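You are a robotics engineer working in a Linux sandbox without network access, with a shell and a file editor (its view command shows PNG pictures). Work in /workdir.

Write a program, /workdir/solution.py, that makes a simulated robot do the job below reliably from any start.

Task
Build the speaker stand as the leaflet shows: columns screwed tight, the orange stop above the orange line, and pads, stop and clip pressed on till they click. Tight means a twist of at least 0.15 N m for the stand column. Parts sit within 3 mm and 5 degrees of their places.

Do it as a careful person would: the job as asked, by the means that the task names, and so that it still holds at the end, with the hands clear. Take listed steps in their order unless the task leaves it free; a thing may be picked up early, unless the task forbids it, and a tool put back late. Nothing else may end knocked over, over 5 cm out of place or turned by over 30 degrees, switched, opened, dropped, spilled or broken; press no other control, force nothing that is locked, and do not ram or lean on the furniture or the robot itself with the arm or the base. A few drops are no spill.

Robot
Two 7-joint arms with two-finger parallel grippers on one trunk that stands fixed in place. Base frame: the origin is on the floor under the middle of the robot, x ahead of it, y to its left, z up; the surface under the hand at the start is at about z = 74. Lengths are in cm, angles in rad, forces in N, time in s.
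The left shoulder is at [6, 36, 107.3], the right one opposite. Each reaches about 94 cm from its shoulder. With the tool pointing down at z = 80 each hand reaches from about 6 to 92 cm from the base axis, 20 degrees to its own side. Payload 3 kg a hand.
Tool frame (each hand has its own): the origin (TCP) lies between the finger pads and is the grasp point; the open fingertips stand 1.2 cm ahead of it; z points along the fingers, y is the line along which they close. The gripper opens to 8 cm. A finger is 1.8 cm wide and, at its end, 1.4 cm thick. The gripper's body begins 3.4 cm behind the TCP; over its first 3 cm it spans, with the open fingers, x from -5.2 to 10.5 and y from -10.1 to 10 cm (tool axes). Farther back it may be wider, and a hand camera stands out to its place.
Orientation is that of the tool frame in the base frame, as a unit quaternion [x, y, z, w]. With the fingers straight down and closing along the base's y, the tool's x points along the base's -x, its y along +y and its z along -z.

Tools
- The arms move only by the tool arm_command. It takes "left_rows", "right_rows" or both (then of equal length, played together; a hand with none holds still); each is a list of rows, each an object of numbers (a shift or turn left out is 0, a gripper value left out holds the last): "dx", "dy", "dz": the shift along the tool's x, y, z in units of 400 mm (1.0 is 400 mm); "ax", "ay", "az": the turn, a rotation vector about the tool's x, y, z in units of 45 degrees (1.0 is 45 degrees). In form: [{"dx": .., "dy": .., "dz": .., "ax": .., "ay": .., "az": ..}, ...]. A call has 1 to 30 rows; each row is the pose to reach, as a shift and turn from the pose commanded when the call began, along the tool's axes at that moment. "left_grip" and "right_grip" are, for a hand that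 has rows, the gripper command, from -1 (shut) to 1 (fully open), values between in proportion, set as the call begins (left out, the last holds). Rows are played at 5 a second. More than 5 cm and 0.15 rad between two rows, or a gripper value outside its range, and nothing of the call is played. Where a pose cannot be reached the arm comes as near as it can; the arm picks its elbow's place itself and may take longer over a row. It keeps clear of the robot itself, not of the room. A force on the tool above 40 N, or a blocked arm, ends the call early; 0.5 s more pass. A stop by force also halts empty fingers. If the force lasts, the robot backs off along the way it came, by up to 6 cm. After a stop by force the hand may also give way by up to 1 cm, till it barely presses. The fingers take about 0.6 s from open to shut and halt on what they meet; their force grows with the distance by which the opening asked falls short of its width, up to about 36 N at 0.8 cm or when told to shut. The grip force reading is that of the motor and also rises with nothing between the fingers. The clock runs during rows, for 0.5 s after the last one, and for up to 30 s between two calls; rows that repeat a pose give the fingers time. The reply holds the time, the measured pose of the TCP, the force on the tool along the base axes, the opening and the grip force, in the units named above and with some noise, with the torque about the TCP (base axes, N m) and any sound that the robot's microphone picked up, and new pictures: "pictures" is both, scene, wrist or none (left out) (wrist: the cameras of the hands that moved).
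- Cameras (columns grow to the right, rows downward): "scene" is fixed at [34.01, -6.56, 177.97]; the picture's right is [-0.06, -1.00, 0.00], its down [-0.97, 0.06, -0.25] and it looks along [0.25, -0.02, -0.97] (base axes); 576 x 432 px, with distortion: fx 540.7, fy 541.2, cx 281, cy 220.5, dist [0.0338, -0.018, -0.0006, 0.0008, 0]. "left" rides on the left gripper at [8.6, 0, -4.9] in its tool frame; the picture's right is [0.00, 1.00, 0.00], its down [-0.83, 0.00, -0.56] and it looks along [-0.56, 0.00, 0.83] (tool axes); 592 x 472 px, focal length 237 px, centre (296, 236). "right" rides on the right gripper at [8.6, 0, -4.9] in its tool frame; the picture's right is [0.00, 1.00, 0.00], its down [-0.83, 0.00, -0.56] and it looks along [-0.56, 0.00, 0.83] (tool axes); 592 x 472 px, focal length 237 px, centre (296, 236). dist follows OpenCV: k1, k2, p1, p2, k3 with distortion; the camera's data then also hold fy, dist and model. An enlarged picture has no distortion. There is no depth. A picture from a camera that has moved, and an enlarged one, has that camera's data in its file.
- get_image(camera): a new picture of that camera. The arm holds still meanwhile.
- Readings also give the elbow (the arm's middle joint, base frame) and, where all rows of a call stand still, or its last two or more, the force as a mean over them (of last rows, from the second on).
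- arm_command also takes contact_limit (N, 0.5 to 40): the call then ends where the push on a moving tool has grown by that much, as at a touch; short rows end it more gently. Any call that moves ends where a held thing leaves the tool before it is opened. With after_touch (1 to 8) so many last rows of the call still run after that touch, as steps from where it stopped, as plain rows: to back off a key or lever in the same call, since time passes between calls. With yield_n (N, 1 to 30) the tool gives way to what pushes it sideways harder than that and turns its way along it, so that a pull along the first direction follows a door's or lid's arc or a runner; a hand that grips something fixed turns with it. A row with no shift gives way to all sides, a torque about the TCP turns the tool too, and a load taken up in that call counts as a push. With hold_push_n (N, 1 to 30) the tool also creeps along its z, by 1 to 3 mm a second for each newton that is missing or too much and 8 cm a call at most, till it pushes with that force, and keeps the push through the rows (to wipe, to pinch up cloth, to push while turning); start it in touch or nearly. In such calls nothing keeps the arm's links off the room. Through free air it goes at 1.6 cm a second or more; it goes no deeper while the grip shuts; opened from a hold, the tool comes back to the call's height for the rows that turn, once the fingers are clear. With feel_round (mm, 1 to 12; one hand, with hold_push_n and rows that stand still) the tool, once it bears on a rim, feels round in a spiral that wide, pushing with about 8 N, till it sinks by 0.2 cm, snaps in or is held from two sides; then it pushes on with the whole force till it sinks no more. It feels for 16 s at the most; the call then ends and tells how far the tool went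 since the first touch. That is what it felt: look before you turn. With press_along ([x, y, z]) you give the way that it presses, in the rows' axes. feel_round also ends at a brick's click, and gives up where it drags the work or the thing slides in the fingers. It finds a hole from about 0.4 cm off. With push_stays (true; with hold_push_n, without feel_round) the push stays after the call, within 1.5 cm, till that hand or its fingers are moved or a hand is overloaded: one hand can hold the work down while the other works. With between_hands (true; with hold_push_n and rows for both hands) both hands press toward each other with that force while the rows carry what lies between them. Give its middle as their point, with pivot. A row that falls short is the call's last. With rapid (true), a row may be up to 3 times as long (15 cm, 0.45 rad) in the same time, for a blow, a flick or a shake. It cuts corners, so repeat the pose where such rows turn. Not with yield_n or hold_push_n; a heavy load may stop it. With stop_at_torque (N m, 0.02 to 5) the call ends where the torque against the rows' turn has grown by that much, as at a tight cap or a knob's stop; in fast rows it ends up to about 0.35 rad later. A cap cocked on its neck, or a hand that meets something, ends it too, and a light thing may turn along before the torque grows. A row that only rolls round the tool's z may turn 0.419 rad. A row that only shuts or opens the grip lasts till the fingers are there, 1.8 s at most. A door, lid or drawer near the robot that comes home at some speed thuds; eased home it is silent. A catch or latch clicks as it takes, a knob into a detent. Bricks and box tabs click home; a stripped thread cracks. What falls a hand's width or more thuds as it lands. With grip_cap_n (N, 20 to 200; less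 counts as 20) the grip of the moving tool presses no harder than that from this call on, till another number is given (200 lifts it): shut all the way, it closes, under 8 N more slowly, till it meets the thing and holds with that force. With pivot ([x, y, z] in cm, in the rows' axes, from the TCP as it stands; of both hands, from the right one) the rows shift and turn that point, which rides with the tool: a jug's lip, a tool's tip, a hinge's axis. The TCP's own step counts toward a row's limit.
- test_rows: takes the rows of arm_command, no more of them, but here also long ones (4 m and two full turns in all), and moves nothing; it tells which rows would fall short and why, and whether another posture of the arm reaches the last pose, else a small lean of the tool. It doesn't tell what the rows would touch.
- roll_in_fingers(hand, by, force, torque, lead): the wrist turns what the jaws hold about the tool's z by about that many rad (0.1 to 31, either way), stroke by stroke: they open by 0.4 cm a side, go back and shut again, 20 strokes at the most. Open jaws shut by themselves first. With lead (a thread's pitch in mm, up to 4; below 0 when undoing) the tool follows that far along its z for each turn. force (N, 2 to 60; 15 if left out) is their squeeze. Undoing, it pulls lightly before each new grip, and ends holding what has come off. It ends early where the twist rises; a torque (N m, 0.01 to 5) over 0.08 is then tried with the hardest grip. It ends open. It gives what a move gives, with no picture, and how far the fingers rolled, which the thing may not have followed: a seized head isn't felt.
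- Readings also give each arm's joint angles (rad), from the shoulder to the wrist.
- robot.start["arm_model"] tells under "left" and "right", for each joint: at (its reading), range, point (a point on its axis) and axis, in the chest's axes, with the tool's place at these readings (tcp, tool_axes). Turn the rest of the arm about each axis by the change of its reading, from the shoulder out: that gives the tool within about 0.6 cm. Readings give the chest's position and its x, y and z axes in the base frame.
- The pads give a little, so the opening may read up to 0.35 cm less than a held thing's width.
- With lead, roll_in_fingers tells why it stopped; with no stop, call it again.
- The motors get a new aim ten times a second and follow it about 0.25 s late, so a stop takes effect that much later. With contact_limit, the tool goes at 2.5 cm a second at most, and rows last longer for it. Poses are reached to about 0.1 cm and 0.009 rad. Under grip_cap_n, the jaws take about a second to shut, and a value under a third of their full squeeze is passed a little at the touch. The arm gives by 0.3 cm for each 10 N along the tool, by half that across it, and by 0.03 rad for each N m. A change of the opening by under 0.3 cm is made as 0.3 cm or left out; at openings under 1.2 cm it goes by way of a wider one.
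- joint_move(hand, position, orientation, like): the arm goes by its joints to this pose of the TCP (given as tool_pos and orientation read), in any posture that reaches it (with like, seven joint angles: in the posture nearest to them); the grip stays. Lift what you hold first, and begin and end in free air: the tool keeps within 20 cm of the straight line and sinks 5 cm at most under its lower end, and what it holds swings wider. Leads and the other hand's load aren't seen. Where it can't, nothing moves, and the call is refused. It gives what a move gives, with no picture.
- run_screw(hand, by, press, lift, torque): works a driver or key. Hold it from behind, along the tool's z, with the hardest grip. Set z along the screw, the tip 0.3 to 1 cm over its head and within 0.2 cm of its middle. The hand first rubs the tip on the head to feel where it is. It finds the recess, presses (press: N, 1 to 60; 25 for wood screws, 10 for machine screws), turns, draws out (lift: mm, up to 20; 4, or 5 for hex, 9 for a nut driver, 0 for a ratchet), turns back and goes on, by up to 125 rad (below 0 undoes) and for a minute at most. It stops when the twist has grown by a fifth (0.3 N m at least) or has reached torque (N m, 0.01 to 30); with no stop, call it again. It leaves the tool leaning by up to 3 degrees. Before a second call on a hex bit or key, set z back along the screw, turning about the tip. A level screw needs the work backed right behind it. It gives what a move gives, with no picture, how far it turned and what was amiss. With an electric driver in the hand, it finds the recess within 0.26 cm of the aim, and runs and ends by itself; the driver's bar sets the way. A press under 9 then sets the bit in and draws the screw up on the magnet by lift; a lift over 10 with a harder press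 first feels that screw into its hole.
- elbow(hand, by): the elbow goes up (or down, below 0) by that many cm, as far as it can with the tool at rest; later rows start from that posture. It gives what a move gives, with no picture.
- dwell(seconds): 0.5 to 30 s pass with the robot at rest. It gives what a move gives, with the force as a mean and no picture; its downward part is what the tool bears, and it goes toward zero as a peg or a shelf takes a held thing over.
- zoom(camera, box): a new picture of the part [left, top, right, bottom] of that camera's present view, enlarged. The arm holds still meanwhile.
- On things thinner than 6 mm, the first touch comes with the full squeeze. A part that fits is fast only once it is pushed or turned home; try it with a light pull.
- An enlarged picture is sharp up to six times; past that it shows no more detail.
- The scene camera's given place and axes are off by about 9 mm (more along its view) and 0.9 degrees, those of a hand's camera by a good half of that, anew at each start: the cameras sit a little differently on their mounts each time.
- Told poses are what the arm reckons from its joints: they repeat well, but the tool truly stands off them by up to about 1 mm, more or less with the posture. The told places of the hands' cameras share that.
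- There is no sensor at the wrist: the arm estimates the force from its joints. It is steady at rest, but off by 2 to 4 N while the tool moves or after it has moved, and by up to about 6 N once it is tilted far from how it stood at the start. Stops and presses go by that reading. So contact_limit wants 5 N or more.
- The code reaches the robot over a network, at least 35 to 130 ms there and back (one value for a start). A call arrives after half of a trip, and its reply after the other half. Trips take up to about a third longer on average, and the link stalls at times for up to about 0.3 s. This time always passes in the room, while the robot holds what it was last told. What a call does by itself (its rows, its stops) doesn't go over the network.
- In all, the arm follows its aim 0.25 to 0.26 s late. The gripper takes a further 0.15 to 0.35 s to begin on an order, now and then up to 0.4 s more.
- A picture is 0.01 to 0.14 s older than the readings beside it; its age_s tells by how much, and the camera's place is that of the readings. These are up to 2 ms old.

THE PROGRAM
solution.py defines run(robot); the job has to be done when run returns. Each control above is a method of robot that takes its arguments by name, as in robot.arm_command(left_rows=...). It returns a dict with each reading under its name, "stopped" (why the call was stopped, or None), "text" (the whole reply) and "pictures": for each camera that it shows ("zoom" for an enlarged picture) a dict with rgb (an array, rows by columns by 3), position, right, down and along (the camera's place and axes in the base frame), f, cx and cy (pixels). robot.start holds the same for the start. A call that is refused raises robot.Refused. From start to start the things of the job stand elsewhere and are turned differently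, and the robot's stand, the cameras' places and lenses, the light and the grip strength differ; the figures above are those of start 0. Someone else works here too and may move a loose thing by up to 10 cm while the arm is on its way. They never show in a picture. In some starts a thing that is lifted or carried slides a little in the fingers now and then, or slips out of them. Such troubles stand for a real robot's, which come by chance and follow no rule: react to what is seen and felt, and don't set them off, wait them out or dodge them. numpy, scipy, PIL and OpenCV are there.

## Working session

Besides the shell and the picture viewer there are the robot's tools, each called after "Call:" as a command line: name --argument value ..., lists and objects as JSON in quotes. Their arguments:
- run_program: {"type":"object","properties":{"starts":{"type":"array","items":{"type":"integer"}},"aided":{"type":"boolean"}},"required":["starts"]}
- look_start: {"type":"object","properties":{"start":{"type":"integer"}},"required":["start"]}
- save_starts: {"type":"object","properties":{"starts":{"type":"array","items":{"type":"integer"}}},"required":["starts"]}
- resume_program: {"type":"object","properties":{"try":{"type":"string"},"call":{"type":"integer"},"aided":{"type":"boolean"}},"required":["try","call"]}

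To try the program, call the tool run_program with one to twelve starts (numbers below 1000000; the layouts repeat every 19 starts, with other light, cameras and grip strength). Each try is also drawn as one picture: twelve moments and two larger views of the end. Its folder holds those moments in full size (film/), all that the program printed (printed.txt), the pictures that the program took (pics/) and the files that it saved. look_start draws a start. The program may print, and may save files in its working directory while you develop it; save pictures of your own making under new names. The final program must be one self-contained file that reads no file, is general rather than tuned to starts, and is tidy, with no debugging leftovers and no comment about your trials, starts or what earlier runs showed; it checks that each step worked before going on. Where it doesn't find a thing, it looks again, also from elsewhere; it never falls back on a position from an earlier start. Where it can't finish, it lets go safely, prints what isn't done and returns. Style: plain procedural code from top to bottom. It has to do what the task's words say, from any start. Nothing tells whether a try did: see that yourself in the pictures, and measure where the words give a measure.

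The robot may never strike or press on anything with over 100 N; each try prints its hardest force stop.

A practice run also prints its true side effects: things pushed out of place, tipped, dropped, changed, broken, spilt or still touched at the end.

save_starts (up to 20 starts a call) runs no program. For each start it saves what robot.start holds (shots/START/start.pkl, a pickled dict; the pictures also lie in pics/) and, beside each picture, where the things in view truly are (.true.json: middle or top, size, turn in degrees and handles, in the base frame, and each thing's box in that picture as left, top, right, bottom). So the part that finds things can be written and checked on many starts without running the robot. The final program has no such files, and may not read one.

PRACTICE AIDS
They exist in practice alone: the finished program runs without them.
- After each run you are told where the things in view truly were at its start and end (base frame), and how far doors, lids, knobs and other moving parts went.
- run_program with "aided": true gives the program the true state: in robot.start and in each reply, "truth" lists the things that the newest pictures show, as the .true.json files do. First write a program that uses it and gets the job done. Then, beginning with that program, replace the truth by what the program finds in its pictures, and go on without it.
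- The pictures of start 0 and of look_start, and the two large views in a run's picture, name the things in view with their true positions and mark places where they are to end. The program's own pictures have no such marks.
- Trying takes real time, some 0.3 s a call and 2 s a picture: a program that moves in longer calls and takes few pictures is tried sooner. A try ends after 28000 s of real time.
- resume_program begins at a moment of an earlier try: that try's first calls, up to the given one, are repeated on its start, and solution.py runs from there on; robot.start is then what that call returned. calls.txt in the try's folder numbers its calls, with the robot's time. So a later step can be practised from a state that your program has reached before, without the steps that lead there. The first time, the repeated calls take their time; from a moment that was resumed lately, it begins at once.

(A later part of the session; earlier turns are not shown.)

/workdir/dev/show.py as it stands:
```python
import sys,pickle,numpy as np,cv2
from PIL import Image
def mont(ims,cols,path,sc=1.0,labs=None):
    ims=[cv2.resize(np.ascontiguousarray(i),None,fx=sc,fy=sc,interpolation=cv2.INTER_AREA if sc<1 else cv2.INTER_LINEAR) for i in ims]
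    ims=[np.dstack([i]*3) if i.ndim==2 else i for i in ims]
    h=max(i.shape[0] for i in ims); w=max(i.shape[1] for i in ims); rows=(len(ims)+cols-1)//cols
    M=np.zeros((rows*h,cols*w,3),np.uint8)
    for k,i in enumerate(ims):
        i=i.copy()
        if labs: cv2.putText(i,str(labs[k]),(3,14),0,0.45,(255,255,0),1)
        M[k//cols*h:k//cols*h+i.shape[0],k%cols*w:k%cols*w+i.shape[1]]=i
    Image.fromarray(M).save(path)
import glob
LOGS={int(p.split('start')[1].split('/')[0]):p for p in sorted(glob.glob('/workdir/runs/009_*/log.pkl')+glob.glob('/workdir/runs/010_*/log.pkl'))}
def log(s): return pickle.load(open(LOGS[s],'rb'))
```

```bash
cd /workdir; ls runs | tail -20; cat dev/ctx.sh; cat dev/sab.py; grep -n "^\[\? *17[0-9][0-9]" runs/029_start108/out.txt | head -5; head -c 1500 runs/029_start108/out.txt
```

```text
025_start108
026_start2
027_start101
027_start105
027_start108
027_start2
028_start0
028_start105
028_start108
028_start3
028_start7
028_start9
029_start0
029_start105
029_start108
029_start3
029_start7
029_start9
030_start120
030_start124
#!/bin/bash
# ctx.sh RUN PATTERN BEFORE AFTER
sed -e "s/'stops so far[^']*',\? \?//; s/ \[\]$//; s/{'grip_cap_n': \([0-9]*\), '[a-z]*_grip': \(-\?[0-9]*\.[0-9]\{1,2\}\)[0-9]*}/grip \2/; s/the force on the tool changed by as much as was asked/TOUCH/; s/'contact_limit'/cl/; s/the \(right\|left\) tool went since the first touch/went/; s/it sank and bears again, or is held from two sides/SANK/; s/ hand out of reach, approached as far as the arm can//; s/(the readings are from after the stop)//; s/'hold_push_n'/push/; s/       \././" /workdir/runs/$1/out.txt | grep -E -B$3 -A$4 -- "$2" | cut -c1-${5:-210}

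# ---- practice only: drop parts on the way, to exercise the recovery
_S=dict(count={})
_travel=travel
def travel(arm,place,axes):
    if 'rng' not in _S:
        _S['rng']=rng=np.random.default_rng(int(arm['robot'].start['pictures']['scene']['rgb'].sum())%100000+_SEED)
        _S['when']={k:int(rng.integers(4 if k in ROUND else 1)) for k in _DROP}
    part=arm['load']; import sys
    if part and sys._getframe(1).f_code.co_name=='insert':
        k=part['kind']; n=_S['count'][k]=_S['count'].get(k,-1)+1
        if _S['when'].get(k)==n:
            s=_S['rng'].uniform(*_DROP[k]); mid=arm['place']+(place-arm['place'])*s; mid[2]=place[2]
            _travel(arm,mid,axes); _log('SABOTAGE',k,n,f'{s:.2f}',_r((part['place']-known('plate')[0]['place'])@known('plate')[0]['axes'],1))
            builtins.print('dropping',k,n)
            set_fingers(arm,8); set_fingers(arm,0)
    return _travel(arm,place,axes)
_SEED=0
_DROP={'clip':(0.1,1),'column':(0.2,1),'ring':(0.5,1),'frame':(0,0.4),'pad':(0.1,0.6),'stop':(0.1,0.6)}
945:1700.7 #808       . r 5  [70.95, -27.13, 90.94] yaw 90 tilt -0.26 F [-0.2, -1.8, -0.9] o 1.29 
946:1700.7 #808 SABOTAGE stop 0 0.60 [-8.0, -11.5, 12.6]
947:1702.3 #809       . r 1 {'grip_cap_n': 200, 'right_grip': 1.0} [70.96, -27.26, 90.92] yaw 89 tilt -0.26 F [-0.9, -1.9, -0.2] o 8.01 ['heard: thud']
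948:1703.9 #810       . r 1 {'grip_cap_n': 200, 'right_grip': -1.0} [70.96, -27.25, 90.92] yaw 89 tilt -0.26 F [-1.0, -1.9, -0.2] o 0.0 
949:1703.9 #810 PRINT Trying again: the stop slipped out of the fingers.
   1.1 #1       . l 1  [59.09, 21.17, 100.02] yaw -0 tilt 0.00 F [-0.1, 2.0, -1.1] o 8.01 
   4.1 #2       . l 12  [39.96, 50.04, 100.09] yaw -0 tilt -0.00 F [-0.9, 0.3, -0.3] o 8.01 
   5.7 #3       . r 5  [47.92, -16.78, 108.29] yaw 25 tilt -0.10 F [0.1, -1.6, -1.4] o 8.01 
   6.7 #4       . r 2  [47.8, -16.85, 103.88] yaw 25 tilt -0.10 F [-1.0, -1.5, -0.4] o 8.01 
   6.7 #5   scan plate v0 n=1 0.78 [60.4, -18.8, 75.6] err [0.78, 0.06, 0.21] dyaw 0.4 tilt 0.3/0
  16.0 #6       . r 6  [63.65, -21.7, 104.07] yaw 14 tilt -0.10 F [-0.8, 0.2, -0.8] o 8.01 
  16.0 #7   scan leaflet v1 n=1 0.55 [84.0, -16.5, 74.4] 
  18.3 #8       . r 3  [55.6, -20.49, 104.0] yaw 17 tilt -0.01 F [0.3, -2.3, -1.6] o 8.01 
  19.3 #9       . r 2  [55.69, -20.5, 98.78] yaw 17 tilt 0.00 F [0.0, -1.1, -0.4] o 8.01 
  22.2 #11       . r 10  [60.76, -19.36, 98.79] yaw -45 tilt 0.10 F [-1.0, -1.1, -1.8] o 8.01 
  23.4 #12       . r 3  [60.84, -19.46, 89.96] yaw -46 tilt 0.09 F [0.3, -2.0, -1.1] o 8.01 
  27.0 #14       . r 13  [67.85, -16.59, 89.69] yaw 18 tilt 0.60 F [0.9, 0.3, -2.2] o 8.01 
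  29.7 #16       . r 9  [58.42, -20.39, 89.69] yaw 35 tilt -0.15 F [0.7, 1.0, -0.6] o 8.01 
  30.5 #17       . r 1  [58.42, -20.34, 89.03] yaw 35 tilt -0.15 F [-1.1, -0.2, 0.1] o 8.01 
  31.7 #19       . r 1  [58.41, -20.33, 89.91] yaw 35 tilt -0.15 F [-0.6, -0.6, -0.4] o 8.01 
  34.1 #20       . r 9  [60.61, -18.2, 89.9] yaw 87 tilt 0.10 F [0.5, -1.4, -1.7] o 8.01 
  35.2 #22       . r 1  [60.58, -18.24, 92.44] yaw 8
```

```bash
cd /workdir; dev/ctx.sh 029_start108 "SABOTAGE stop" 0 75 200
```

```text
1700.7 #808 SABOTAGE stop 0 0.60 [-8.0, -11.5, 12.6]
1702.3 #809. r 1 grip 1.0 [70.96, -27.26, 90.92] yaw 89 tilt -0.26 F [-0.9, -1.9, -0.2] o 8.01 ['heard: thud']
1703.9 #810. r 1 grip -1.0 [70.96, -27.25, 90.92] yaw 89 tilt -0.26 F [-1.0, -1.9, -0.2] o 0.0 
1703.9 #810 PRINT Trying again: the stop slipped out of the fingers.
1705.5 #811. r 5  [71.03, -27.21, 96.9] yaw 89 tilt -0.26 F [1.1, -2.1, -0.2] o 0.0 
1706.7 #812. r 2  [70.99, -27.18, 102.13] yaw 89 tilt -0.26 F [0.5, -1.5, 0.7] o 0.0 
1710.3 #813. r 15  [69.17, -27.59, 102.21] yaw 8 tilt 0.15 F [-0.5, -1.8, -0.4] o 0.0 
1711.8 #814. r 1 grip 1.0 [69.18, -27.58, 102.19] yaw 8 tilt 0.15 F [-0.6, -2.2, -1.4] o 8.01 
1711.8 #815   scan stop v230 n=4 
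1711.8 #815    see stop v231 share 0.21 moved [0.92, -0.28, -0.03] err [1.13, -0.2, 14.0] dyaw 8.2 tilt 0.3/56
1715.7 #816. r 5  [57.85, -19.81, 102.13] yaw 18 tilt 0.15 F [0.0, -1.2, -0.4] o 8.01 
1715.7 #817   scan stop v232 n=7 0.21 [71.3, -20.9, 76.2] err [-0.85, 5.98, 0.86] dyaw 1.4 tilt 89.8/56
1715.7 #817    see stop v233 share 0.38 moved [-1.29, 0.79, 0.02] err [-1.09, 0.87, 14.04] dyaw -5.1 tilt 0.5/56
1720.5 #818. r 2  [57.84, -19.81, 105.73] yaw 18 tilt 0.15 F [0.5, -1.4, -2.4] o 8.01 
1721.9 #819. r 4  [67.03, -26.89, 105.68] yaw 9 tilt -0.09 F [-1.2, -0.5, -0.1] o 8.01 
1721.9 #820    see stop v234 share 0.28 moved [0.42, 0.09, -0.02] err [-0.68, 0.97, 14.03] dyaw -5.0 tilt 0.5/56
1721.9 #820   inspect stop v235 0.38 -> 0.51 [71.0, -27.0, 74.1] up 1.0 err [0.16, -0.06, 0.12] dyaw 0.8 tilt 0.1/56
1721.9 #820   plan drag the stop 43.6
1726.2 #821. r 1 grip -1.0 [67.04, -26.88, 105.69] yaw 9 tilt -0.09 F [-0.8, -0.3, -0.1] o 0.0 
1729.0 #822. r 10  [70.86, -26.94, 105.64] yaw -30 tilt 0.49 F [1.2, -1.3, -1.3] o 0.0 
1731.4 #823. r 9  [70.9, -26.87, 81.39] yaw -30 tilt 0.50 F [-0.7, -0.7, -2.1] o 0.0 
1735.6 #824. r 18 {cl: 6} [70.9, -27.04, 77.79] yaw -30 tilt 0.50 F [2.1, -1.4, -2.4] o 0.0 
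1737.2 #825. r 5 {push: 6} [71.01, -26.94, 77.23] yaw -30 tilt 0.51 F [3.2, -0.5, 4.4] o 0.0 
1740.4 #826. r 13 {push: 6} [72.33, -24.84, 76.87] yaw -30 tilt 0.49 F [-1.6, -1.3, 6.1] o 0.0 
1742.0 #827. r 5  [72.13, -24.76, 82.49] yaw -30 tilt 0.49 F [0.1, -1.3, -3.6] o 0.0 
1744.2 #828. r 7  [72.14, -24.76, 102.19] yaw -30 tilt 0.49 F [-1.2, -1.1, -2.5] o 0.0 
1746.4 #829. r 8  [69.04, -27.74, 102.07] yaw 8 tilt 0.15 F [0.1, -0.6, -1.8] o 0.0 
1748.0 #830. r 1 grip 1.0 [69.04, -27.67, 102.16] yaw 8 tilt 0.15 F [0.3, -0.6, -1.9] o 8.01 
1748.0 #831   scan stop v236 n=7 
1748.0 #831    see stop v237 share 0.42 moved [0.46, 0.02, 0.02] err [-1.18, -1.44, 0.74] dyaw 5.3 tilt 0.1/90
1751.8 #832. r 2  [68.76, -27.85, 102.1] yaw 8 tilt -0.09 F [-1.1, -1.1, -0.6] o 8.01 
1753.4 #833. r 4  [68.63, -27.8, 91.81] yaw 8 tilt -0.10 F [0.1, -0.4, -1.7] o 8.01 
1753.4 #834    see stop v238 share 0.26 moved [-0.27, -0.28, 0.02] err [-1.44, -1.72, 0.77] dyaw 0.1 tilt 0.1/90
1753.4 #834   inspect stop v239 0.42 -> 0.79 [74.1, -25.5, 74.5] up -0.0 err [0.16, 0.05, -0.18] dyaw 0.0 tilt 90.1/90
1753.4 #834   plan drag the stop 57.1
1757.3 #835. r 1 grip -1.0 [68.62, -27.81, 91.82] yaw 8 tilt -0.10 F [-0.1, -0.5, -1.7] o 0.0 
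1761.7 #836. r 19  [72.69, -25.38, 91.85] yaw 120 tilt -0.49 F [0.0, -1.3, -2.4] o 0.0 
1763.3 #837. r 5  [72.79, -25.47, 79.89] yaw 120 tilt -0.50 F [0.1, -1.2, 1.2] o 0.0 
1767.5 #838. r 18 {cl: 6} [72.75, -25.42, 77.02] yaw 120 tilt -0.50 F [-0.5, -1.9, -2.9] o 0.0 ['TOUCH']
1769.1 #839. r 5 {push: 6} [72.83, -25.42, 76.96] yaw 120 tilt -0.50 F [-0.2, -2.7, 5.8] o 0.0 
1770.9 #840. r 6 {push: 6} [73.75, -24.87, 76.9] yaw 120 tilt -0.50 F [-3.4, -2.9, 6.4] o 0.0 
1772.5 #841. r 5  [73.75, -24.8, 82.51] yaw 120 tilt -0.49 F [0.0, -3.0, -1.7] o 0.0 
1774.7 #842. r 7  [73.79, -24.84, 102.16] yaw 120 tilt -0.49 F [0.6, -0.6, -1.9] o 0.0 
1779.3 #843. r 20  [72.21, -26.13, 102.17] yaw 9 tilt 0.15 F [-1.1, -0.1, -0.4] o 0.0 
1780.7 #844. r 1 grip 1.0 [72.23, -26.13, 102.17] yaw 9 tilt 0.15 F [-0.2, -0.6, -0.4] o 8.01 
1780.7 #845   scan stop v240 n=6 0.62 [75.1, -25.4, 74.7] err [0.14, 0.05, -0.01] dyaw 0.1 tilt 90.1/90 | 0.52 [75.0, -27.2, 74.7] err [0.04, -1.74, -0.01] dyaw -0.4 tilt 90.1/90 | 0.23 [71.0, -26.7, 
1780.7 #845    see stop v241 share 0.62 moved [1.13, 0.07, -0.02] err [0.19, 0.05, -0.2] dyaw 0.0 tilt 90.3/90
1784.8 #846. r 2  [71.17, -26.29, 102.23] yaw 9 tilt -0.10 F [-0.1, -1.5, -0.8] o 8.01 
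1786.2 #847. r 4  [71.2, -26.27, 90.89] yaw 9 tilt -0.10 F [0.6, -1.1, -0.4] o 8.01 
1786.2 #848    see stop v242 share 0.00 moved [0.0, 0.0, 0.0] err [1.49, -0.02, 1.11] dyaw -87.0 tilt 0.0/90
1788.3 #849. r 4  [71.18, -26.26, 102.03] yaw 9 tilt -0.10 F [1.0, -1.1, -2.0] o 8.01 
1789.9 #850. r 5  [57.78, -19.76, 102.24] yaw 18 tilt 0.15 F [0.8, -0.4, -0.7] o 8.01 
1789.9 #851   scan stop v243 n=5 
1789.9 #851    see stop v244 share 0.00 moved [0.0, 0.0, 0.0] err [0.36, -0.09, 1.12] dyaw -87.0 tilt 0.0/90
1796.5 #852. r 12  [39.92, -49.93, 102.07] yaw -0 tilt -0.00 F [0.2, -1.7, -0.8] o 8.01 
1797.3 #853. r 1  [39.93, -50.01, 100.02] yaw -0 tilt -0.00 F [-1.4, -1.2, -0.8] o 8.01 
1798.1 #854. l 1  [39.97, 49.95, 100.67] yaw -0 tilt -0.00 F [-1.2, 0.0, -0.5] o 3.95 
1802.5 #855. l 15  [61.13, 11.95, 100.61] yaw -23 tilt 0.15 F [-1.0, 1.1, 1.2] o 3.95 
1804.4 #856. l 1 grip 1.0 [61.15, 11.88, 100.63] yaw -23 tilt 0.15 F [-1.9, 1.2, 0.5] o 7.98 
1804.4 #857   scan stop v245 n=0 
1804.4 #857    see stop v246 share 0.00 moved [0.0, 0.0, 0.0] err [0.36, -0.09, 1.12] dyaw -87.0 tilt 0.0/90
1808.3 #858. l 15  [39.88, 49.97, 100.75] yaw -0 tilt 0.00 F [1.6, -0.1, 1.0] o 7.98 
1809.2 #859. l 1  [40.06, 50.03, 99.97] yaw 0 tilt 0.00 F [-1.1, 1.7, 1.5] o 7.98 
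1810.0 #860. r 1  [39.97, -50.02, 102.15] yaw -0 tilt -0.00 F [-0.3, -1.9, -2.1] o 8.01 
1812.2 #861. r 8  [61.14, -44.21, 102.13] yaw -8 tilt 0.15 F [-0.4, -1.8, -0.4] o 8.01 
1812.2 #862   scan stop v247 n=2 0.52 [74.9, -27.5, 74.7] err [-0.14, -1.98, -0.02] dyaw -0.3 tilt 90.2/90
1812.2 #862    see stop v248 share 0.66 moved [0.99, 0.31, 0.01] err [0.05, 0.27, -0.18] dyaw 0.4 tilt 90.2/90
1815.3 #863. r 7  [71.04, -26.09, 102.13] yaw 9 tilt -0.10 F [-0.9, -0.9, -1.2] o 8.01 
1816.7 #864. r 4  [71.04, -25.96, 90.91] yaw 9 tilt -0.10 F [-0.4, -1.1, -0.1] o 8.01 
1816.7 #865    see stop v249 share 0.00 moved [0.0, 0.0, 0.0] err [1.35, 0.21, 1.13] dyaw -87.0 tilt 0.0/90
1816.7 #866    see stop v250 share 0.00 moved [0.0, 0.0, 0.0] err [1.16, -2.05, 1.28] dyaw -87.0 tilt 0.0/90
1816.7 #866   inspect stop v251 0.52 -> 0.20 [74.5, -29.6, 74.7] up -0.0 err [1.25, -2.95, -0.02] dyaw 72.6 tilt 90.0/90
1819.6 #867. r 4  [71.04, -26.07, 100.87] yaw 9 tilt -0.10 F [-1.3, -2.4, -1.4] o 8.01 
1823.4 #868. r 16  [74.04, -23.1, 101.11] yaw 101 tilt 0.31 F [-1.0, -0.2, -0.1] o 8.01 
1823.4 #869   scan stop v252 n=7 0.83 [75.1, -25.4, 74.7] err [0.13, 0.07, 0.01] dyaw -0.1 tilt 90.0/90 | 0.65 [72.4, -26.9, 74.7] err [0.03, -1.54, 0.02] dyaw -0.8 tilt 90.0/90
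1823.4 #869    see stop v253 share 0.82 moved [1.07, 0.1, 0.11] err [0.13, 0.08, -0.07] dyaw -0.1 tilt 90.2/90
```

```bash
cd /workdir; dev/ctx.sh 029_start7 "SABOTAGE column" 0 400 190 | grep -v "^ *[0-9.]* #[0-9]* *\. " | head -70
```

```text
 642.0 #277 SABOTAGE column 1 0.51 [21.9, 1.5, 3.9]
 645.1 #279 PRINT Trying again: the column slipped out of the fingers.
 653.2 #285   scan column v67 n=60 0.65 [61.4, 19.7, 75.4] err [0.01, -0.02, 0.01] tilt 0.3/0 | 0.62 [62.3, 8.4, 75.4] err [0.14, -0.28, -0.83] tilt 0.3/0 | 0.60 [61.6, 13.7, 75.4] err [-0.0
 653.2 #285    see column v68 share 0.43 moved [-0.72, 0.28, -0.59] err [-0.87, 0.25, 2.37] tilt 0.5/0
 682.4 #288    see column v69 share 0.69 moved [-0.14, 0.13, 0.63] err [0.01, -0.15, -0.2] tilt 0.3/0
 682.4 #288   inspect column v70 0.62 -> 0.69 [62.2, 8.6, 76.0] up 1.0 err [0.01, -0.15, -0.2] tilt 0.3/0
 682.4 #288   plan take the column 0.0 left [61.4, 19.6, 75.4] yaw -60 tilt -0.00 -> yaw -79 tilt 0.00 w 2.4
 689.3 #292    see column v71 share 0.66 moved [0.04, 0.09, -0.06] err [0.0, -0.05, -0.02] tilt 0.0/0
 690.1 #294    see column v72 share 0.68 moved [-0.01, 0.06, 0.02] err [-0.01, 0.01, -0.0] tilt 0.1/0
 696.3 #299    held column v73 shares [0.74, 0.56, 0.74, 0.49] moved [-0.02, -0.03, -0.08] offset [-0.02, 0.03, 6.66] err [-0.08, -0.05, 0.03] tilt 0.9/1
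 701.7 #302 PRINT Trying again: the column slipped out of the fingers.
 715.3 #309   scan column v74 n=38 0.75 [70.1, -5.5, 75.1] err [-0.09, -0.12, -0.06] tilt 90.2/90 | 0.75 [62.4, 9.2, 75.4] err [0.21, 0.51, -0.8] tilt 0.3/0 | 0.55 [50.6, -1.6, 75.2] err [-9
 715.3 #309    see column v75 share 0.13 moved [0.12, 1.0, -0.02] err [-8.61, 2.73, 8.14] tilt 0.2/90
 741.5 #312    see column v76 share 0.61 moved [0.03, -0.01, -0.09] err [0.0, -0.11, -0.15] tilt 90.1/90
 741.5 #312   inspect column v77 0.75 -> 0.64 [72.3, -12.2, 75.1] up -0.0 err [-0.55, 1.27, -0.15] tilt 90.1/90
 744.4 #314    see column v78 share 0.21 moved [-0.25, -0.39, -0.2] err [-9.94, 14.43, -4.67] tilt 90.0/0
 744.4 #314   inspect column v79 0.55 -> 0.26 [48.2, -3.0, 76.4] up -0.0 err [-9.98, -13.09, -4.12] tilt 90.0/0
 747.0 #316    see column v80 share 0.38 moved [0.78, -0.32, 0.19] err [-0.29, 2.19, 0.17] tilt 90.0/90
 747.0 #316   inspect column v81 0.41 -> 0.80 [70.2, -5.4, 75.1] up -0.0 err [-0.09, -0.09, -0.13] tilt 90.2/90
 747.0 #316   plan take the column 0.0 left [62.2, 8.6, 76.0] yaw -75 tilt 0.01 -> yaw -79 tilt 0.00 w 2.4
 760.3 #322    see column v82 share 0.68 moved [-0.07, 0.01, 0.1] err [-0.07, -0.14, -0.1] tilt 0.3/0
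 761.1 #324    see column v83 share 0.71 moved [0.01, 0.03, 0.04] err [-0.06, -0.1, -0.06] tilt 0.1/0
 767.2 #329    held column v84 shares [0.69, 0.6, 0.72, 0.48] moved [-0.05, -0.01, -0.02] offset [-0.09, -0.08, 6.65] err [0.02, -0.24, -0.07] tilt 1.4/1
 769.8 #332    see plate v85 share 0.77 moved [-0.01, 0.06, 0.11] err [-0.08, 0.04, -0.03] dyaw -0.2 tilt 0.1/0
 770.6 #334    held column v86 shares [0.68, 0.5, 0.57, 0.45] moved [0.09, -0.03, -0.07] offset [-0.0, -0.11, 6.58] err [-0.08, -0.07, -0.06] tilt 0.7/1
 770.6 #335    see plate v87 share 0.75 moved [-0.05, 0.01, -0.04] err [-0.13, 0.06, -0.07] dyaw -0.2 tilt 0.1/0
 775.2 #339    seat column [-0.04, -0.05, 0.55] tilt 0.3 
 775.2 #340    held column v88 shares [0.69, 0.55, 0.58, 0.45] moved [0.06, 0.02, -0.02] offset [0.06, -0.09, 6.56] err [-0.02, -0.05, -0.04] tilt 0.2/0
 775.2 #341    see plate v89 share 0.73 moved [0.03, 0.01, 0.04] err [-0.1, -0.03, -0.02] dyaw -0.1 tilt 0.0/0
 775.2 #341    seat column [-0.01, -0.02, 0.53] tilt 0.1 
 777.9 #344    see plate v90 share 0.66 moved [-0.0, -0.01, 0.02] err [-0.1, -0.04, -0.01] dyaw -0.1 tilt 0.1/0
 777.9 #345    see column v91 share 0.71 moved [0.02, -0.01, -0.08] err [-0.01, -0.05, -0.12] tilt 0.1/0
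 777.9 #345    seat column [-0.01, -0.04, 0.42] tilt 0.1 
 777.9 #345    seat column [-0.01, -0.04, 0.42] tilt 0.1 
 777.9 #345   plan turn the column 0.2
 780.2 #348    see plate v92 share 0.66 moved [-0.01, 0.01, 0.01] err [-0.11, -0.03, -0.0] dyaw -0.2 tilt 0.2/0
 899.2 #356    see plate v93 share 0.67 moved [-0.04, 0.0, -0.07] err [-0.15, -0.03, -0.07] dyaw -0.1 tilt 0.1/0
 899.2 #357    see column v94 share 0.69 moved [0.01, -0.04, -0.04] err [-0.04, -0.06, -0.07] tilt 0.2/0
 899.2 #357    seat column [-0.03, -0.07, 0.04] tilt 0.2 
 899.2 #357    seat column [-0.03, -0.07, 0.04] tilt 0.2 
 899.2 #357 DONE column
 899.2 #357 MOUNT column [49.4, -17.2, 75.3] real 974 cpu 226
 899.2 #357   plan take the column 0.0 left [61.6, 13.5, 75.4] yaw -60 tilt -0.00 -> yaw -79 tilt 0.00 w 2.4
 903.5 #360    see column v95 share 0.68 moved [0.01, 0.19, 0.01] err [-0.03, 0.01, 0.02] tilt 0.2/0
 904.4 #362    see column v96 share 0.70 moved [-0.02, 0.01, 0.02] err [-0.05, 0.01, 0.04] tilt 0.0/0
 910.2 #367    held column v97 shares [0.74, 0.58, 0.63, 0.52] moved [-0.03, -0.02, -0.06] offset [0.01, 0.04, 6.59] err [-0.03, -0.02, 0.02] tilt 1.0/1
 914.0 #370    see plate v98 share 0.76 moved [0.13, -0.07, 0.03] err [-0.02, -0.1, -0.04] dyaw -0.0 tilt 0.1/0
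 914.9 #372    held column v99 shares [0.69, 0.47, 0.56, 0.47] moved [-0.07, 0.03, 0.02] offset [-0.06, 0.07, 6.61] err [-0.03, -0.04, 0.07] tilt 0.9/0
 914.9 #373    see plate v100 share 0.73 moved [0.01, -0.0, 0.05] err [-0.0, -0.1, 0.01] dyaw -0.1 tilt 0.2/0
 918.8 #376    seat column [0.04, 0.03, 0.54] tilt 0.1 
 918.8 #377    held column v101 shares [0.71, 0.55, 0.56, 0.52] moved [-0.01, -0.0, -0.02] offset [-0.08, 0.07, 6.59] err [-0.09, 0.03, -0.0] tilt 0.3/0
 918.8 #378    see plate v102 share 0.75 moved [-0.03, 0.01, 0.0] err [-0.03, -0.09, 0.01] dyaw -0.3 tilt 0.0/0
 918.8 #378    seat column [0.0, -0.03, 0.54] tilt 0.3 
 921.5 #381    see plate v103 share 0.69 moved [0.02, 0.01, -0.01] err [-0.01, -0.09, -0.0] dyaw -0.3 tilt 0.2/0
 921.5 #382    see column v104 share 0.75 moved [0.02, -0.07, -0.07] err [0.03, -0.04, -0.07] tilt 0.3/0
 921.5 #382    seat column [-0.08, -0.06, 0.5] tilt 0.5 
 921.5 #382    seat column [-0.08, -0.06, 0.5] tilt 0.5 
 921.5 #382   plan turn the column 0.2
 923.8 #385    see plate v105 share 0.69 moved [-0.03, -0.01, 0.0] err [-0.03, -0.1, -0.0] dyaw -0.3 tilt 0.2/0
1035.5 #394    see plate v106 share 0.71 moved [0.02, -0.05, -0.0] err [-0.01, -0.15, -0.0] dyaw -0.2 tilt 0.2/0
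1035.5 #395    see column v107 share 0.70 moved [-0.05, -0.04, -0.11] err [-0.07, -0.03, -0.17] tilt 0.1/0
1035.5 #395    seat column [-0.0, 0.08, -0.09] tilt 0.1 
1035.5 #395    seat column [-0.0, 0.08, -0.09] tilt 0.1 
1035.5 #395 DONE column
1035.5 #395 MOUNT column [54.0, -4.6, 75.4] real 1096 cpu 228
1035.5 #395   plan drag the column 62.2
1067.3 #409   scan column v108 n=27 0.83 [69.7, -4.8, 75.2] err [-0.22, -0.07, -0.06] tilt 90.2/90 | 0.44 [67.0, 5.0, 75.6] err [-0.2, 12.5, -4.11] tilt 90.0/0 | 0.43 [71.9, -13.7, 75.2] err
1067.3 #409    see column v109 share 0.85 moved [-0.46, 0.63, -0.13] err [-0.16, -0.07, -0.26] tilt 90.3/90
1094.9 #412    see column v110 share 0.82 moved [0.07, 0.01, 0.07] err [-0.15, -0.07, -0.18] tilt 90.1/90
1094.9 #412   inspect column v111 0.85 -> 0.82 [69.8, -4.8, 75.0] up -0.0 err [-0.15, -0.07, -0.18] tilt 90.1/90
```

```bash
cd /workdir; dev/ctx.sh 029_start108 "#869 +see" 0 400 170 | grep -v "see stop" | head -90
```

```text
1830.9 #870. r 16  [71.08, -26.23, 101.09] yaw 8 tilt -0.10 F [-0.6, -1.4, -1.5] o 8.01 
1832.3 #871. r 4  [71.09, -26.23, 91.09] yaw 9 tilt -0.10 F [-1.5, 0.2, 0.8] o 8.01 
1834.5 #873. r 4  [71.09, -26.26, 100.99] yaw 9 tilt -0.10 F [0.1, -0.3, 0.6] o 8.01 
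1838.5 #874. r 17  [59.22, -16.49, 101.03] yaw 110 tilt 0.30 F [1.3, -1.7, 0.2] o 8.01 
1838.5 #875   scan stop v255 n=6 0.67 [75.2, -25.3, 74.7] err [0.17, 0.15, 0.01] dyaw -0.0 tilt 90.0/90
1846.1 #876. r 17  [71.06, -26.19, 101.1] yaw 9 tilt -0.10 F [-0.7, -0.8, 0.4] o 8.01 
1847.6 #877. r 4  [71.11, -26.09, 91.02] yaw 9 tilt -0.09 F [-0.7, -2.2, -0.8] o 8.01 
1847.6 #878   inspect stop v258 0.67 -> 0.16 [75.4, -26.9, 74.8] up 0.0 err [0.5, -1.05, 0.1] dyaw -16.7 tilt 90.0/90
1849.8 #879. r 3  [71.03, -26.14, 99.95] yaw 9 tilt -0.09 F [-1.7, -1.8, -1.3] o 8.01 
1853.2 #880. r 14  [40.11, -50.06, 99.97] yaw 0 tilt -0.00 F [0.9, -2.4, -1.2] o 8.01 
1857.5 #881. l 18  [61.66, 9.37, 99.87] yaw -115 tilt 0.31 F [-1.3, 2.3, 1.7] o 7.98 
1858.3 #882. l 1  [61.64, 9.5, 99.57] yaw -115 tilt 0.30 F [-0.4, 0.6, 0.7] o 7.98 
1858.3 #883   scan stop v259 n=0 
1859.4 #884. l 1  [61.68, 9.45, 99.96] yaw -115 tilt 0.30 F [-1.3, 1.1, -0.3] o 7.98 
1863.7 #885. l 18  [40.03, 50.13, 100.12] yaw -0 tilt 0.00 F [0.1, 0.6, -0.8] o 7.98 
1864.5 #886. r 1  [40.11, -50.06, 100.99] yaw 0 tilt -0.00 F [0.1, -1.6, -1.9] o 8.01 
1867.9 #887. r 14  [63.78, -41.83, 101.08] yaw 84 tilt 0.30 F [-0.6, -2.4, -1.2] o 8.01 
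1867.9 #888   scan stop v261 n=2 0.49 [74.9, -27.4, 74.7] err [-0.09, -1.93, 0.01] dyaw 1.3 tilt 90.1/90
1872.4 #889. r 14  [71.15, -26.1, 101.19] yaw 9 tilt -0.10 F [-1.3, -0.2, -2.1] o 8.01 
1873.8 #890. r 4  [71.01, -25.89, 90.75] yaw 9 tilt -0.11 F [-1.4, -0.5, 0.7] o 8.01 
1873.8 #892   inspect stop v265 0.49 -> 0.17 [73.4, -29.6, 74.0] up 1.0 err [-0.26, -4.22, 0.61] dyaw -89.5 tilt 0.1/90
1876.6 #893. r 4  [71.01, -25.87, 102.64] yaw 9 tilt -0.11 F [-0.4, -0.7, -0.7] o 8.01 
1879.0 #894. r 9  [71.24, -23.44, 102.49] yaw -43 tilt 0.10 F [-1.9, -3.2, -1.6] o 8.01 
1879.0 #895   scan stop v266 n=4 0.58 [75.1, -25.4, 74.7] err [0.14, 0.07, -0.03] dyaw 0.3 tilt 90.1/90 | 0.46 [75.1, -26.9, 74.7] err [0.05, -1.42, 0.0] dyaw 0.4 tilt 90
1884.2 #896. r 9  [71.15, -26.29, 102.55] yaw 9 tilt -0.10 F [-0.5, -0.9, -0.7] o 8.01 
1885.6 #897. r 4  [71.13, -26.31, 90.88] yaw 9 tilt -0.10 F [-0.1, -2.2, 0.4] o 8.01 
1887.8 #899. r 4  [71.11, -26.43, 102.5] yaw 9 tilt -0.10 F [-0.4, 1.0, -1.3] o 8.01 
1890.2 #900. r 8  [56.41, -17.19, 102.55] yaw -34 tilt 0.10 F [0.2, -1.3, -2.0] o 8.01 
1890.2 #901   scan stop v269 n=7 
1896.7 #902. r 8  [69.77, -24.71, 102.57] yaw 11 tilt -0.09 F [-0.6, -1.8, 1.5] o 8.01 
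1898.1 #903. r 4  [69.76, -24.62, 90.89] yaw 10 tilt -0.10 F [-0.8, -1.4, 0.7] o 8.01 
1900.3 #905. r 4  [69.67, -24.72, 99.88] yaw 10 tilt -0.10 F [-1.2, -1.0, -1.6] o 8.01 
1903.5 #906. r 13  [39.96, -49.94, 99.94] yaw -0 tilt -0.01 F [-1.9, 0.5, -0.2] o 8.01 
1904.3 #907. l 1  [40.09, 50.08, 101.17] yaw -0 tilt 0.00 F [-0.9, 0.7, -1.6] o 7.98 
1908.1 #908. l 16  [60.06, 9.61, 101.0] yaw 28 tilt 0.10 F [-1.0, 2.0, -0.4] o 7.98 
1908.1 #909   scan stop v272 n=0 
1912.2 #910. l 16  [39.93, 50.0, 101.03] yaw 0 tilt -0.00 F [-0.2, -0.6, -0.1] o 7.98 
1913.0 #911. l 1  [40.0, 49.95, 100.03] yaw 0 tilt -0.00 F [-1.1, 1.5, 0.8] o 7.98 
1913.8 #912. r 1  [39.98, -49.95, 102.63] yaw -0 tilt -0.01 F [-1.9, -1.3, -0.6] o 8.01 
1916.3 #913. r 9  [61.03, -41.29, 102.4] yaw -60 tilt 0.10 F [-0.4, -1.2, -1.6] o 8.01 
1916.3 #914   scan stop v274 n=2 
1920.2 #915. r 11  [70.9, -26.04, 102.55] yaw 9 tilt -0.10 F [-1.7, -0.5, -0.6] o 8.01 
1921.7 #916. r 4  [71.09, -26.14, 90.81] yaw 9 tilt -0.10 F [-0.3, -0.7, -0.3] o 8.01 
1921.7 #917 PRINT Stopped because the stop is nowhere to be seen. Not done: stop.
1922.9 #918. r 1 grip 1.0 [71.09, -26.14, 90.79] yaw 9 tilt -0.10 F [-0.4, -0.6, -0.1] o 8.01 
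1924.5 #919. r 5  [71.15, -26.08, 96.77] yaw 9 tilt -0.10 F [-1.6, -2.2, -2.2] o 8.01 
1925.5 #920. r 2  [71.11, -26.08, 100.03] yaw 9 tilt -0.10 F [-1.1, -1.1, 1.0] o 8.01 
1929.0 #921. r 14  [40.11, -50.05, 100.12] yaw 0 tilt 0.00 F [0.1, -2.1, -1.3] o 8.01 
1929.0 #921 END real 2023 cpu 260
```

```bash
cd /workdir; dev/ctx.sh 029_start7 "#395 +plan drag" 0 600 170 | grep -E "plan|inspect|PRINT" | head -60; dev/ctx.sh 029_start7 "#395 +plan drag" 0 16 170
```

```text
1035.5 #395   plan drag the column 62.2
1094.9 #412   inspect column v111 0.85 -> 0.82 [69.8, -4.8, 75.0] up -0.0 err [-0.15, -0.07, -0.18] tilt 90.1/90
1094.9 #412   plan drag the column 57.0
1143.3 #426   inspect column v115 0.85 -> 0.82 [69.2, -4.1, 75.0] up -0.0 err [-0.09, -0.1, -0.19] tilt 90.1/90
1143.3 #426   plan drag the column 56.4
1189.5 #440   inspect column v119 0.85 -> 0.83 [68.7, -4.0, 75.1] up 0.0 err [-0.12, -0.07, -0.13] tilt 89.9/90
1189.5 #440   plan drag the column 50.3
1235.9 #454   inspect column v123 0.84 -> 0.83 [68.8, -4.3, 74.9] up 0.0 err [-0.09, -0.17, -0.26] tilt 90.0/90
1235.9 #454   plan drag the column 52.8
1283.3 #468   inspect column v127 0.78 -> 0.84 [69.1, -4.3, 75.0] up 0.0 err [-0.13, -0.1, -0.21] tilt 90.0/90
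1283.3 #468   plan drag the column 50.8
1329.1 #482   inspect column v131 0.76 -> 0.85 [69.4, -5.1, 75.0] up 0.0 err [-0.17, -0.11, -0.15] tilt 89.9/90
1329.1 #482   plan drag the column 50.4
1376.9 #496   inspect column v135 0.77 -> 0.81 [69.7, -5.3, 75.1] up -0.0 err [-0.12, -0.05, -0.11] tilt 90.2/90
1376.9 #496   plan drag the column 52.9
1422.8 #510   inspect column v139 0.79 -> 0.80 [69.7, -5.7, 75.1] up -0.0 err [-0.09, -0.07, -0.12] tilt 90.3/90
1422.8 #510   plan drag the column 54.3
1469.0 #524   inspect column v143 0.73 -> 0.80 [69.7, -5.9, 75.1] up 0.0 err [-0.07, -0.15, -0.14] tilt 89.9/90
1469.0 #524   plan drag the column 58.3
1519.0 #538   inspect column v147 0.74 -> 0.80 [71.9, -5.7, 75.1] up 0.0 err [-0.15, -0.09, -0.13] tilt 89.9/90
1519.0 #538   plan drag the column 56.6
1569.9 #552   inspect column v151 0.81 -> 0.83 [71.9, -5.7, 75.1] up -0.0 err [-0.1, -0.08, -0.15] tilt 90.0/90
1569.9 #552   plan drag the column 57.1
1620.0 #566   inspect column v155 0.80 -> 0.81 [71.5, -5.7, 75.1] up -0.0 err [-0.05, -0.08, -0.11] tilt 90.0/90
1620.0 #566   plan drag the column 52.3
1671.5 #580   inspect column v159 0.82 -> 0.83 [71.4, -5.8, 75.1] up -0.0 err [-0.15, -0.11, -0.12] tilt 90.1/90
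1671.5 #580   plan drag the column 52.2
1687.0 #587 PRINT Stopped because the column would not go home. Not done: column, ring, ring, ring, ring, frame, pad, pad, pad, pad, stop.
1035.5 #395   plan drag the column 62.2
1038.5 #396. l 4  [49.51, -17.29, 99.97] yaw 155 tilt 0.01 F [-0.1, -1.2, -0.5] o 4.05 
1043.7 #397. l 23  [41.94, 38.0, 100.1] yaw -37 tilt -0.00 F [1.1, -1.7, -0.5] o 4.05 
1045.2 #398. l 5  [39.93, 49.95, 100.13] yaw 0 tilt -0.01 F [0.4, -0.8, -1.1] o 4.05 
1046.5 #399. r 1 grip -1.0 [39.88, -49.97, 99.79] yaw -0 tilt 0.00 F [-0.6, -2.4, -1.0] o 0.0 
1050.7 #400. r 18  [71.6, -8.68, 99.84] yaw 15 tilt -0.25 F [-2.4, -2.2, 1.0] o 0.0 
1052.7 #401. r 7  [71.68, -8.64, 80.84] yaw 15 tilt -0.25 F [-1.8, -2.7, 1.3] o 0.0 
1057.1 #402. r 18 {cl: 6} [71.72, -8.65, 77.79] yaw 15 tilt -0.26 F [-1.2, -1.5, 3.1] o 0.0 ['TOUCH']
1058.6 #403. r 5 {push: 6} [71.65, -8.71, 77.73] yaw 15 tilt -0.26 F [-2.5, -1.9, 6.0] o 0.0 
1060.4 #404. r 6 {push: 6} [70.7, -8.2, 77.63] yaw 15 tilt -0.25 F [-0.4, -2.7, 3.4] o 0.0 
1061.9 #405. r 5  [70.58, -8.07, 83.34] yaw 15 tilt -0.25 F [-1.3, -1.3, -0.2] o 0.0 
1064.2 #406. r 7  [70.51, -8.08, 102.9] yaw 15 tilt -0.25 F [-1.7, -3.5, -0.9] o 0.0 
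1065.8 #407. r 5  [68.45, -5.94, 102.91] yaw 26 tilt 0.15 F [-1.5, -2.1, -0.6] o 0.0 
1067.3 #408. r 1 grip 1.0 [68.44, -5.87, 102.84] yaw 26 tilt 0.15 F [-1.5, -1.4, 0.8] o 7.96 
1067.3 #409   scan column v108 n=27 0.83 [69.7, -4.8, 75.2] err [-0.22, -0.07, -0.06] tilt 90.2/90 | 0.44 [67.0, 5.0, 75.6] err [-0.2, 12.5, -4.11] tilt 90.0/0 | 0.43 [71
1067.3 #409    see column v109 share 0.85 moved [-0.46, 0.63, -0.13] err [-0.16, -0.07, -0.26] tilt 90.3/90
1093.6 #410. r 3  [67.97, -8.94, 102.85] yaw 23 tilt -0.10 F [-2.2, -1.2, -0.6] o 7.96 
```

```bash
cd /workdir; ls runs/029_start108 runs/029_start108/film; tail -5 runs/029_start108/printed.txt | cut -c1-300; cat dev/ol.py | head -40
```

```text
runs/029_start108:
calls.txt
film
film.png
out.txt
pics
printed.txt
solution.py
views.pkl

runs/029_start108/film:
00_0s.png
01_41s.png
02_93s.png
03_137s.png
04_215s.png
05_331s.png
06_607s.png
07_923s.png
08_1213s.png
09_1417s.png
10_1656s.png
11_1929s.png
dropping pad 2
[1544] Trying again: the pad slipped out of the fingers.
dropping stop 0
[1704] Trying again: the stop slipped out of the fingers.
[1922] Stopped because the stop is nowhere to be seen. Not done: stop.
"""offline helpers: load the program's functions and a run's saved views"""
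import sys,glob,pickle,time; sys.path.insert(0,'/workdir/dev')
from show import mont
for _f in sorted(glob.glob('/workdir/src/*.py')): exec(compile(open(_f).read(),_f,'exec'))
for _k,_s in BARE_SHAPES.items(): reshape(_k,_s)
def views(run): return pickle.load(open(glob.glob(f'/workdir/runs/{run}')[0]+'/views.pkl','rb'))
def use(v):
    for k,s in v['shapes'].items():
        if len(SHAPES[k])!=len(s): reshape(k,s)
    THINGS[:]=[dict(t) for t in v['world']]
    ARMS[:]=[dict(kind='hand',name=n,side=s,twist=0,load=None,place=np.array([40.,50*s,100]),axes=down(0),opening=8,shoulder=np.array([6,36*s,107.3])) for n,s in (('left',1),('right',-1))]
    rgb=cv2.imdecode(v['jpg'],1)
    return dict(v,rgb=rgb,image=np.log(rgb.astype(np.float32)+25))
def draw(view,t,img,col=(0,255,0),sc=1):
    P,px,n=edges_in(view,t['kind'],t['place'],t['axes']); ok=unhidden(view,P)
    for s in view['screens']:
        if s['kind']!=t['kind'] and (s['kind'],t['kind'])!=('frame','pegs') and len(P):
            l=(np.vstack([P,view['eye']])-s['place'])@s['axes']; ok&=~blocked(SHAPES[s['kind']],l[:-1],l[-1],0.6)
    for (u,v),o in zip(px,ok):
        if abs(u)<3000 and abs(v)<3000: cv2.circle(img,(int(((u+0.5)*sc-0.5)*16),int(((v+0.5)*sc-0.5)*16)),18 if o else 8,col if o else (255,0,255),-1,cv2.LINE_AA,4)
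def sheet(items,name,cols=3,sc=1.0):
    ims=[];labs=[];C={}
    for run,i in items:
        if run not in C: C[run]=views(run)
        v=use(C[run][i]); im=v['rgb'].copy()
        for t in (v['things'] if v['tag']=='scan' else v['things'][:1]): draw(v,t,im)
        ims.append(im); labs.append(f"{run} v{i} {v['tag']} "+' '.join(f"{t['kind']} {t['share'] or 0:.2f}" for t in v['things'][:1]))
    mont(ims,cols,f'/workdir/pics/{name}.png',sc,labs)
def yt(axes): return f"yaw {np.degrees(wrap(heading(axes[:,1])-np.pi/2)):.0f} tilt {np.arctan2(axes[2,0],-axes[2,2]):.2f}"
if __name__=='__main__':
    items=[];run=None
    for a in sys.argv[4:]:
        if '_' in a: run=a
        else: items.append((run,int(a)))
    sheet(items,sys.argv[1],int(sys.argv[2]),float(sys.argv[3]))
```

View /workdir/runs/029_start108/film.png

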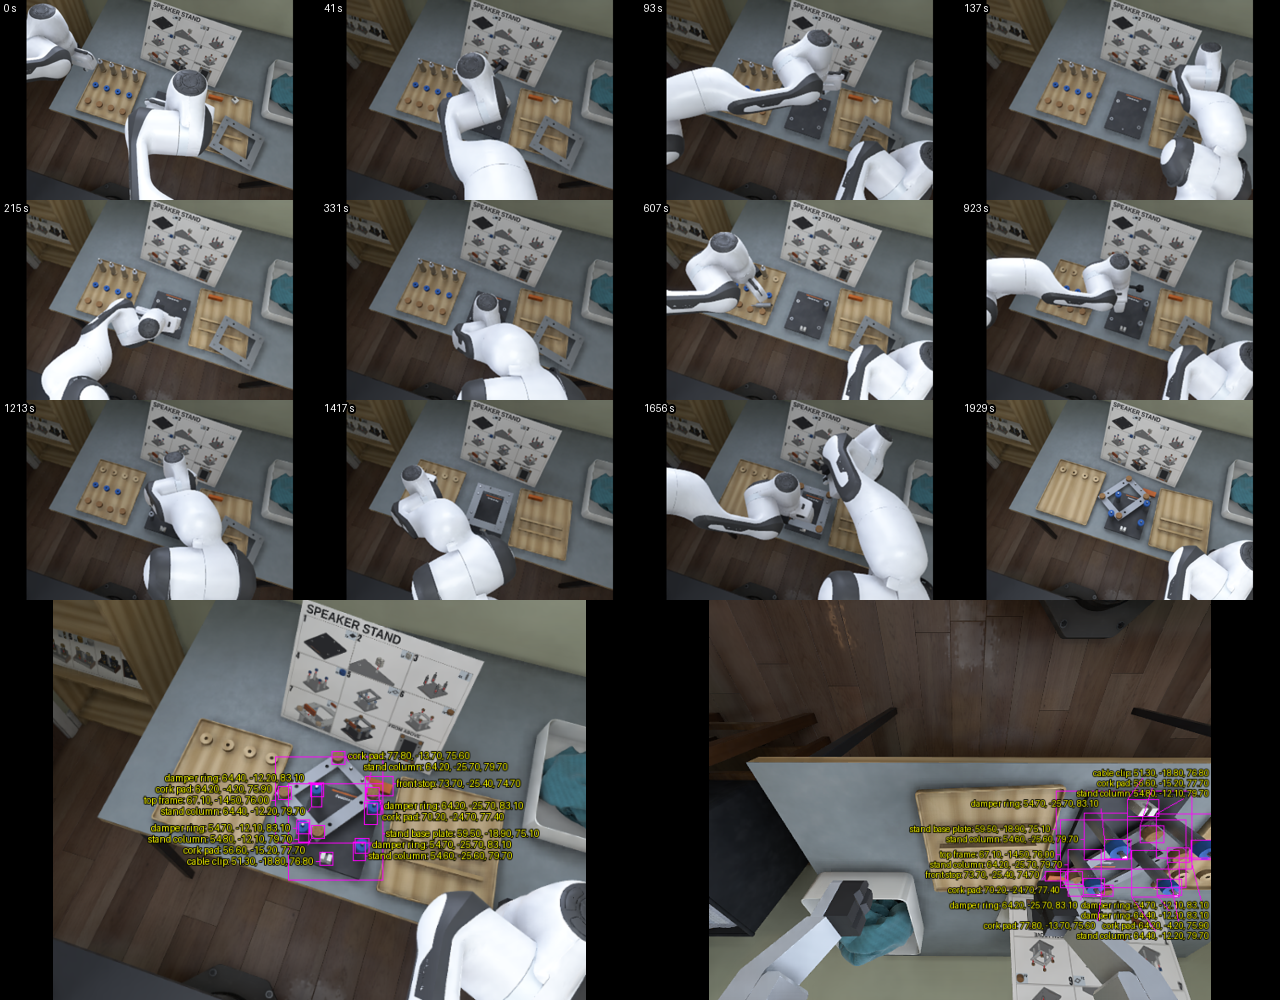

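```bash
cd /workdir; python3 dev/ol.py a108 3 0.7 029_start108 232 235 239 240 243 251 252 255 258
```

```text
(no output)
```

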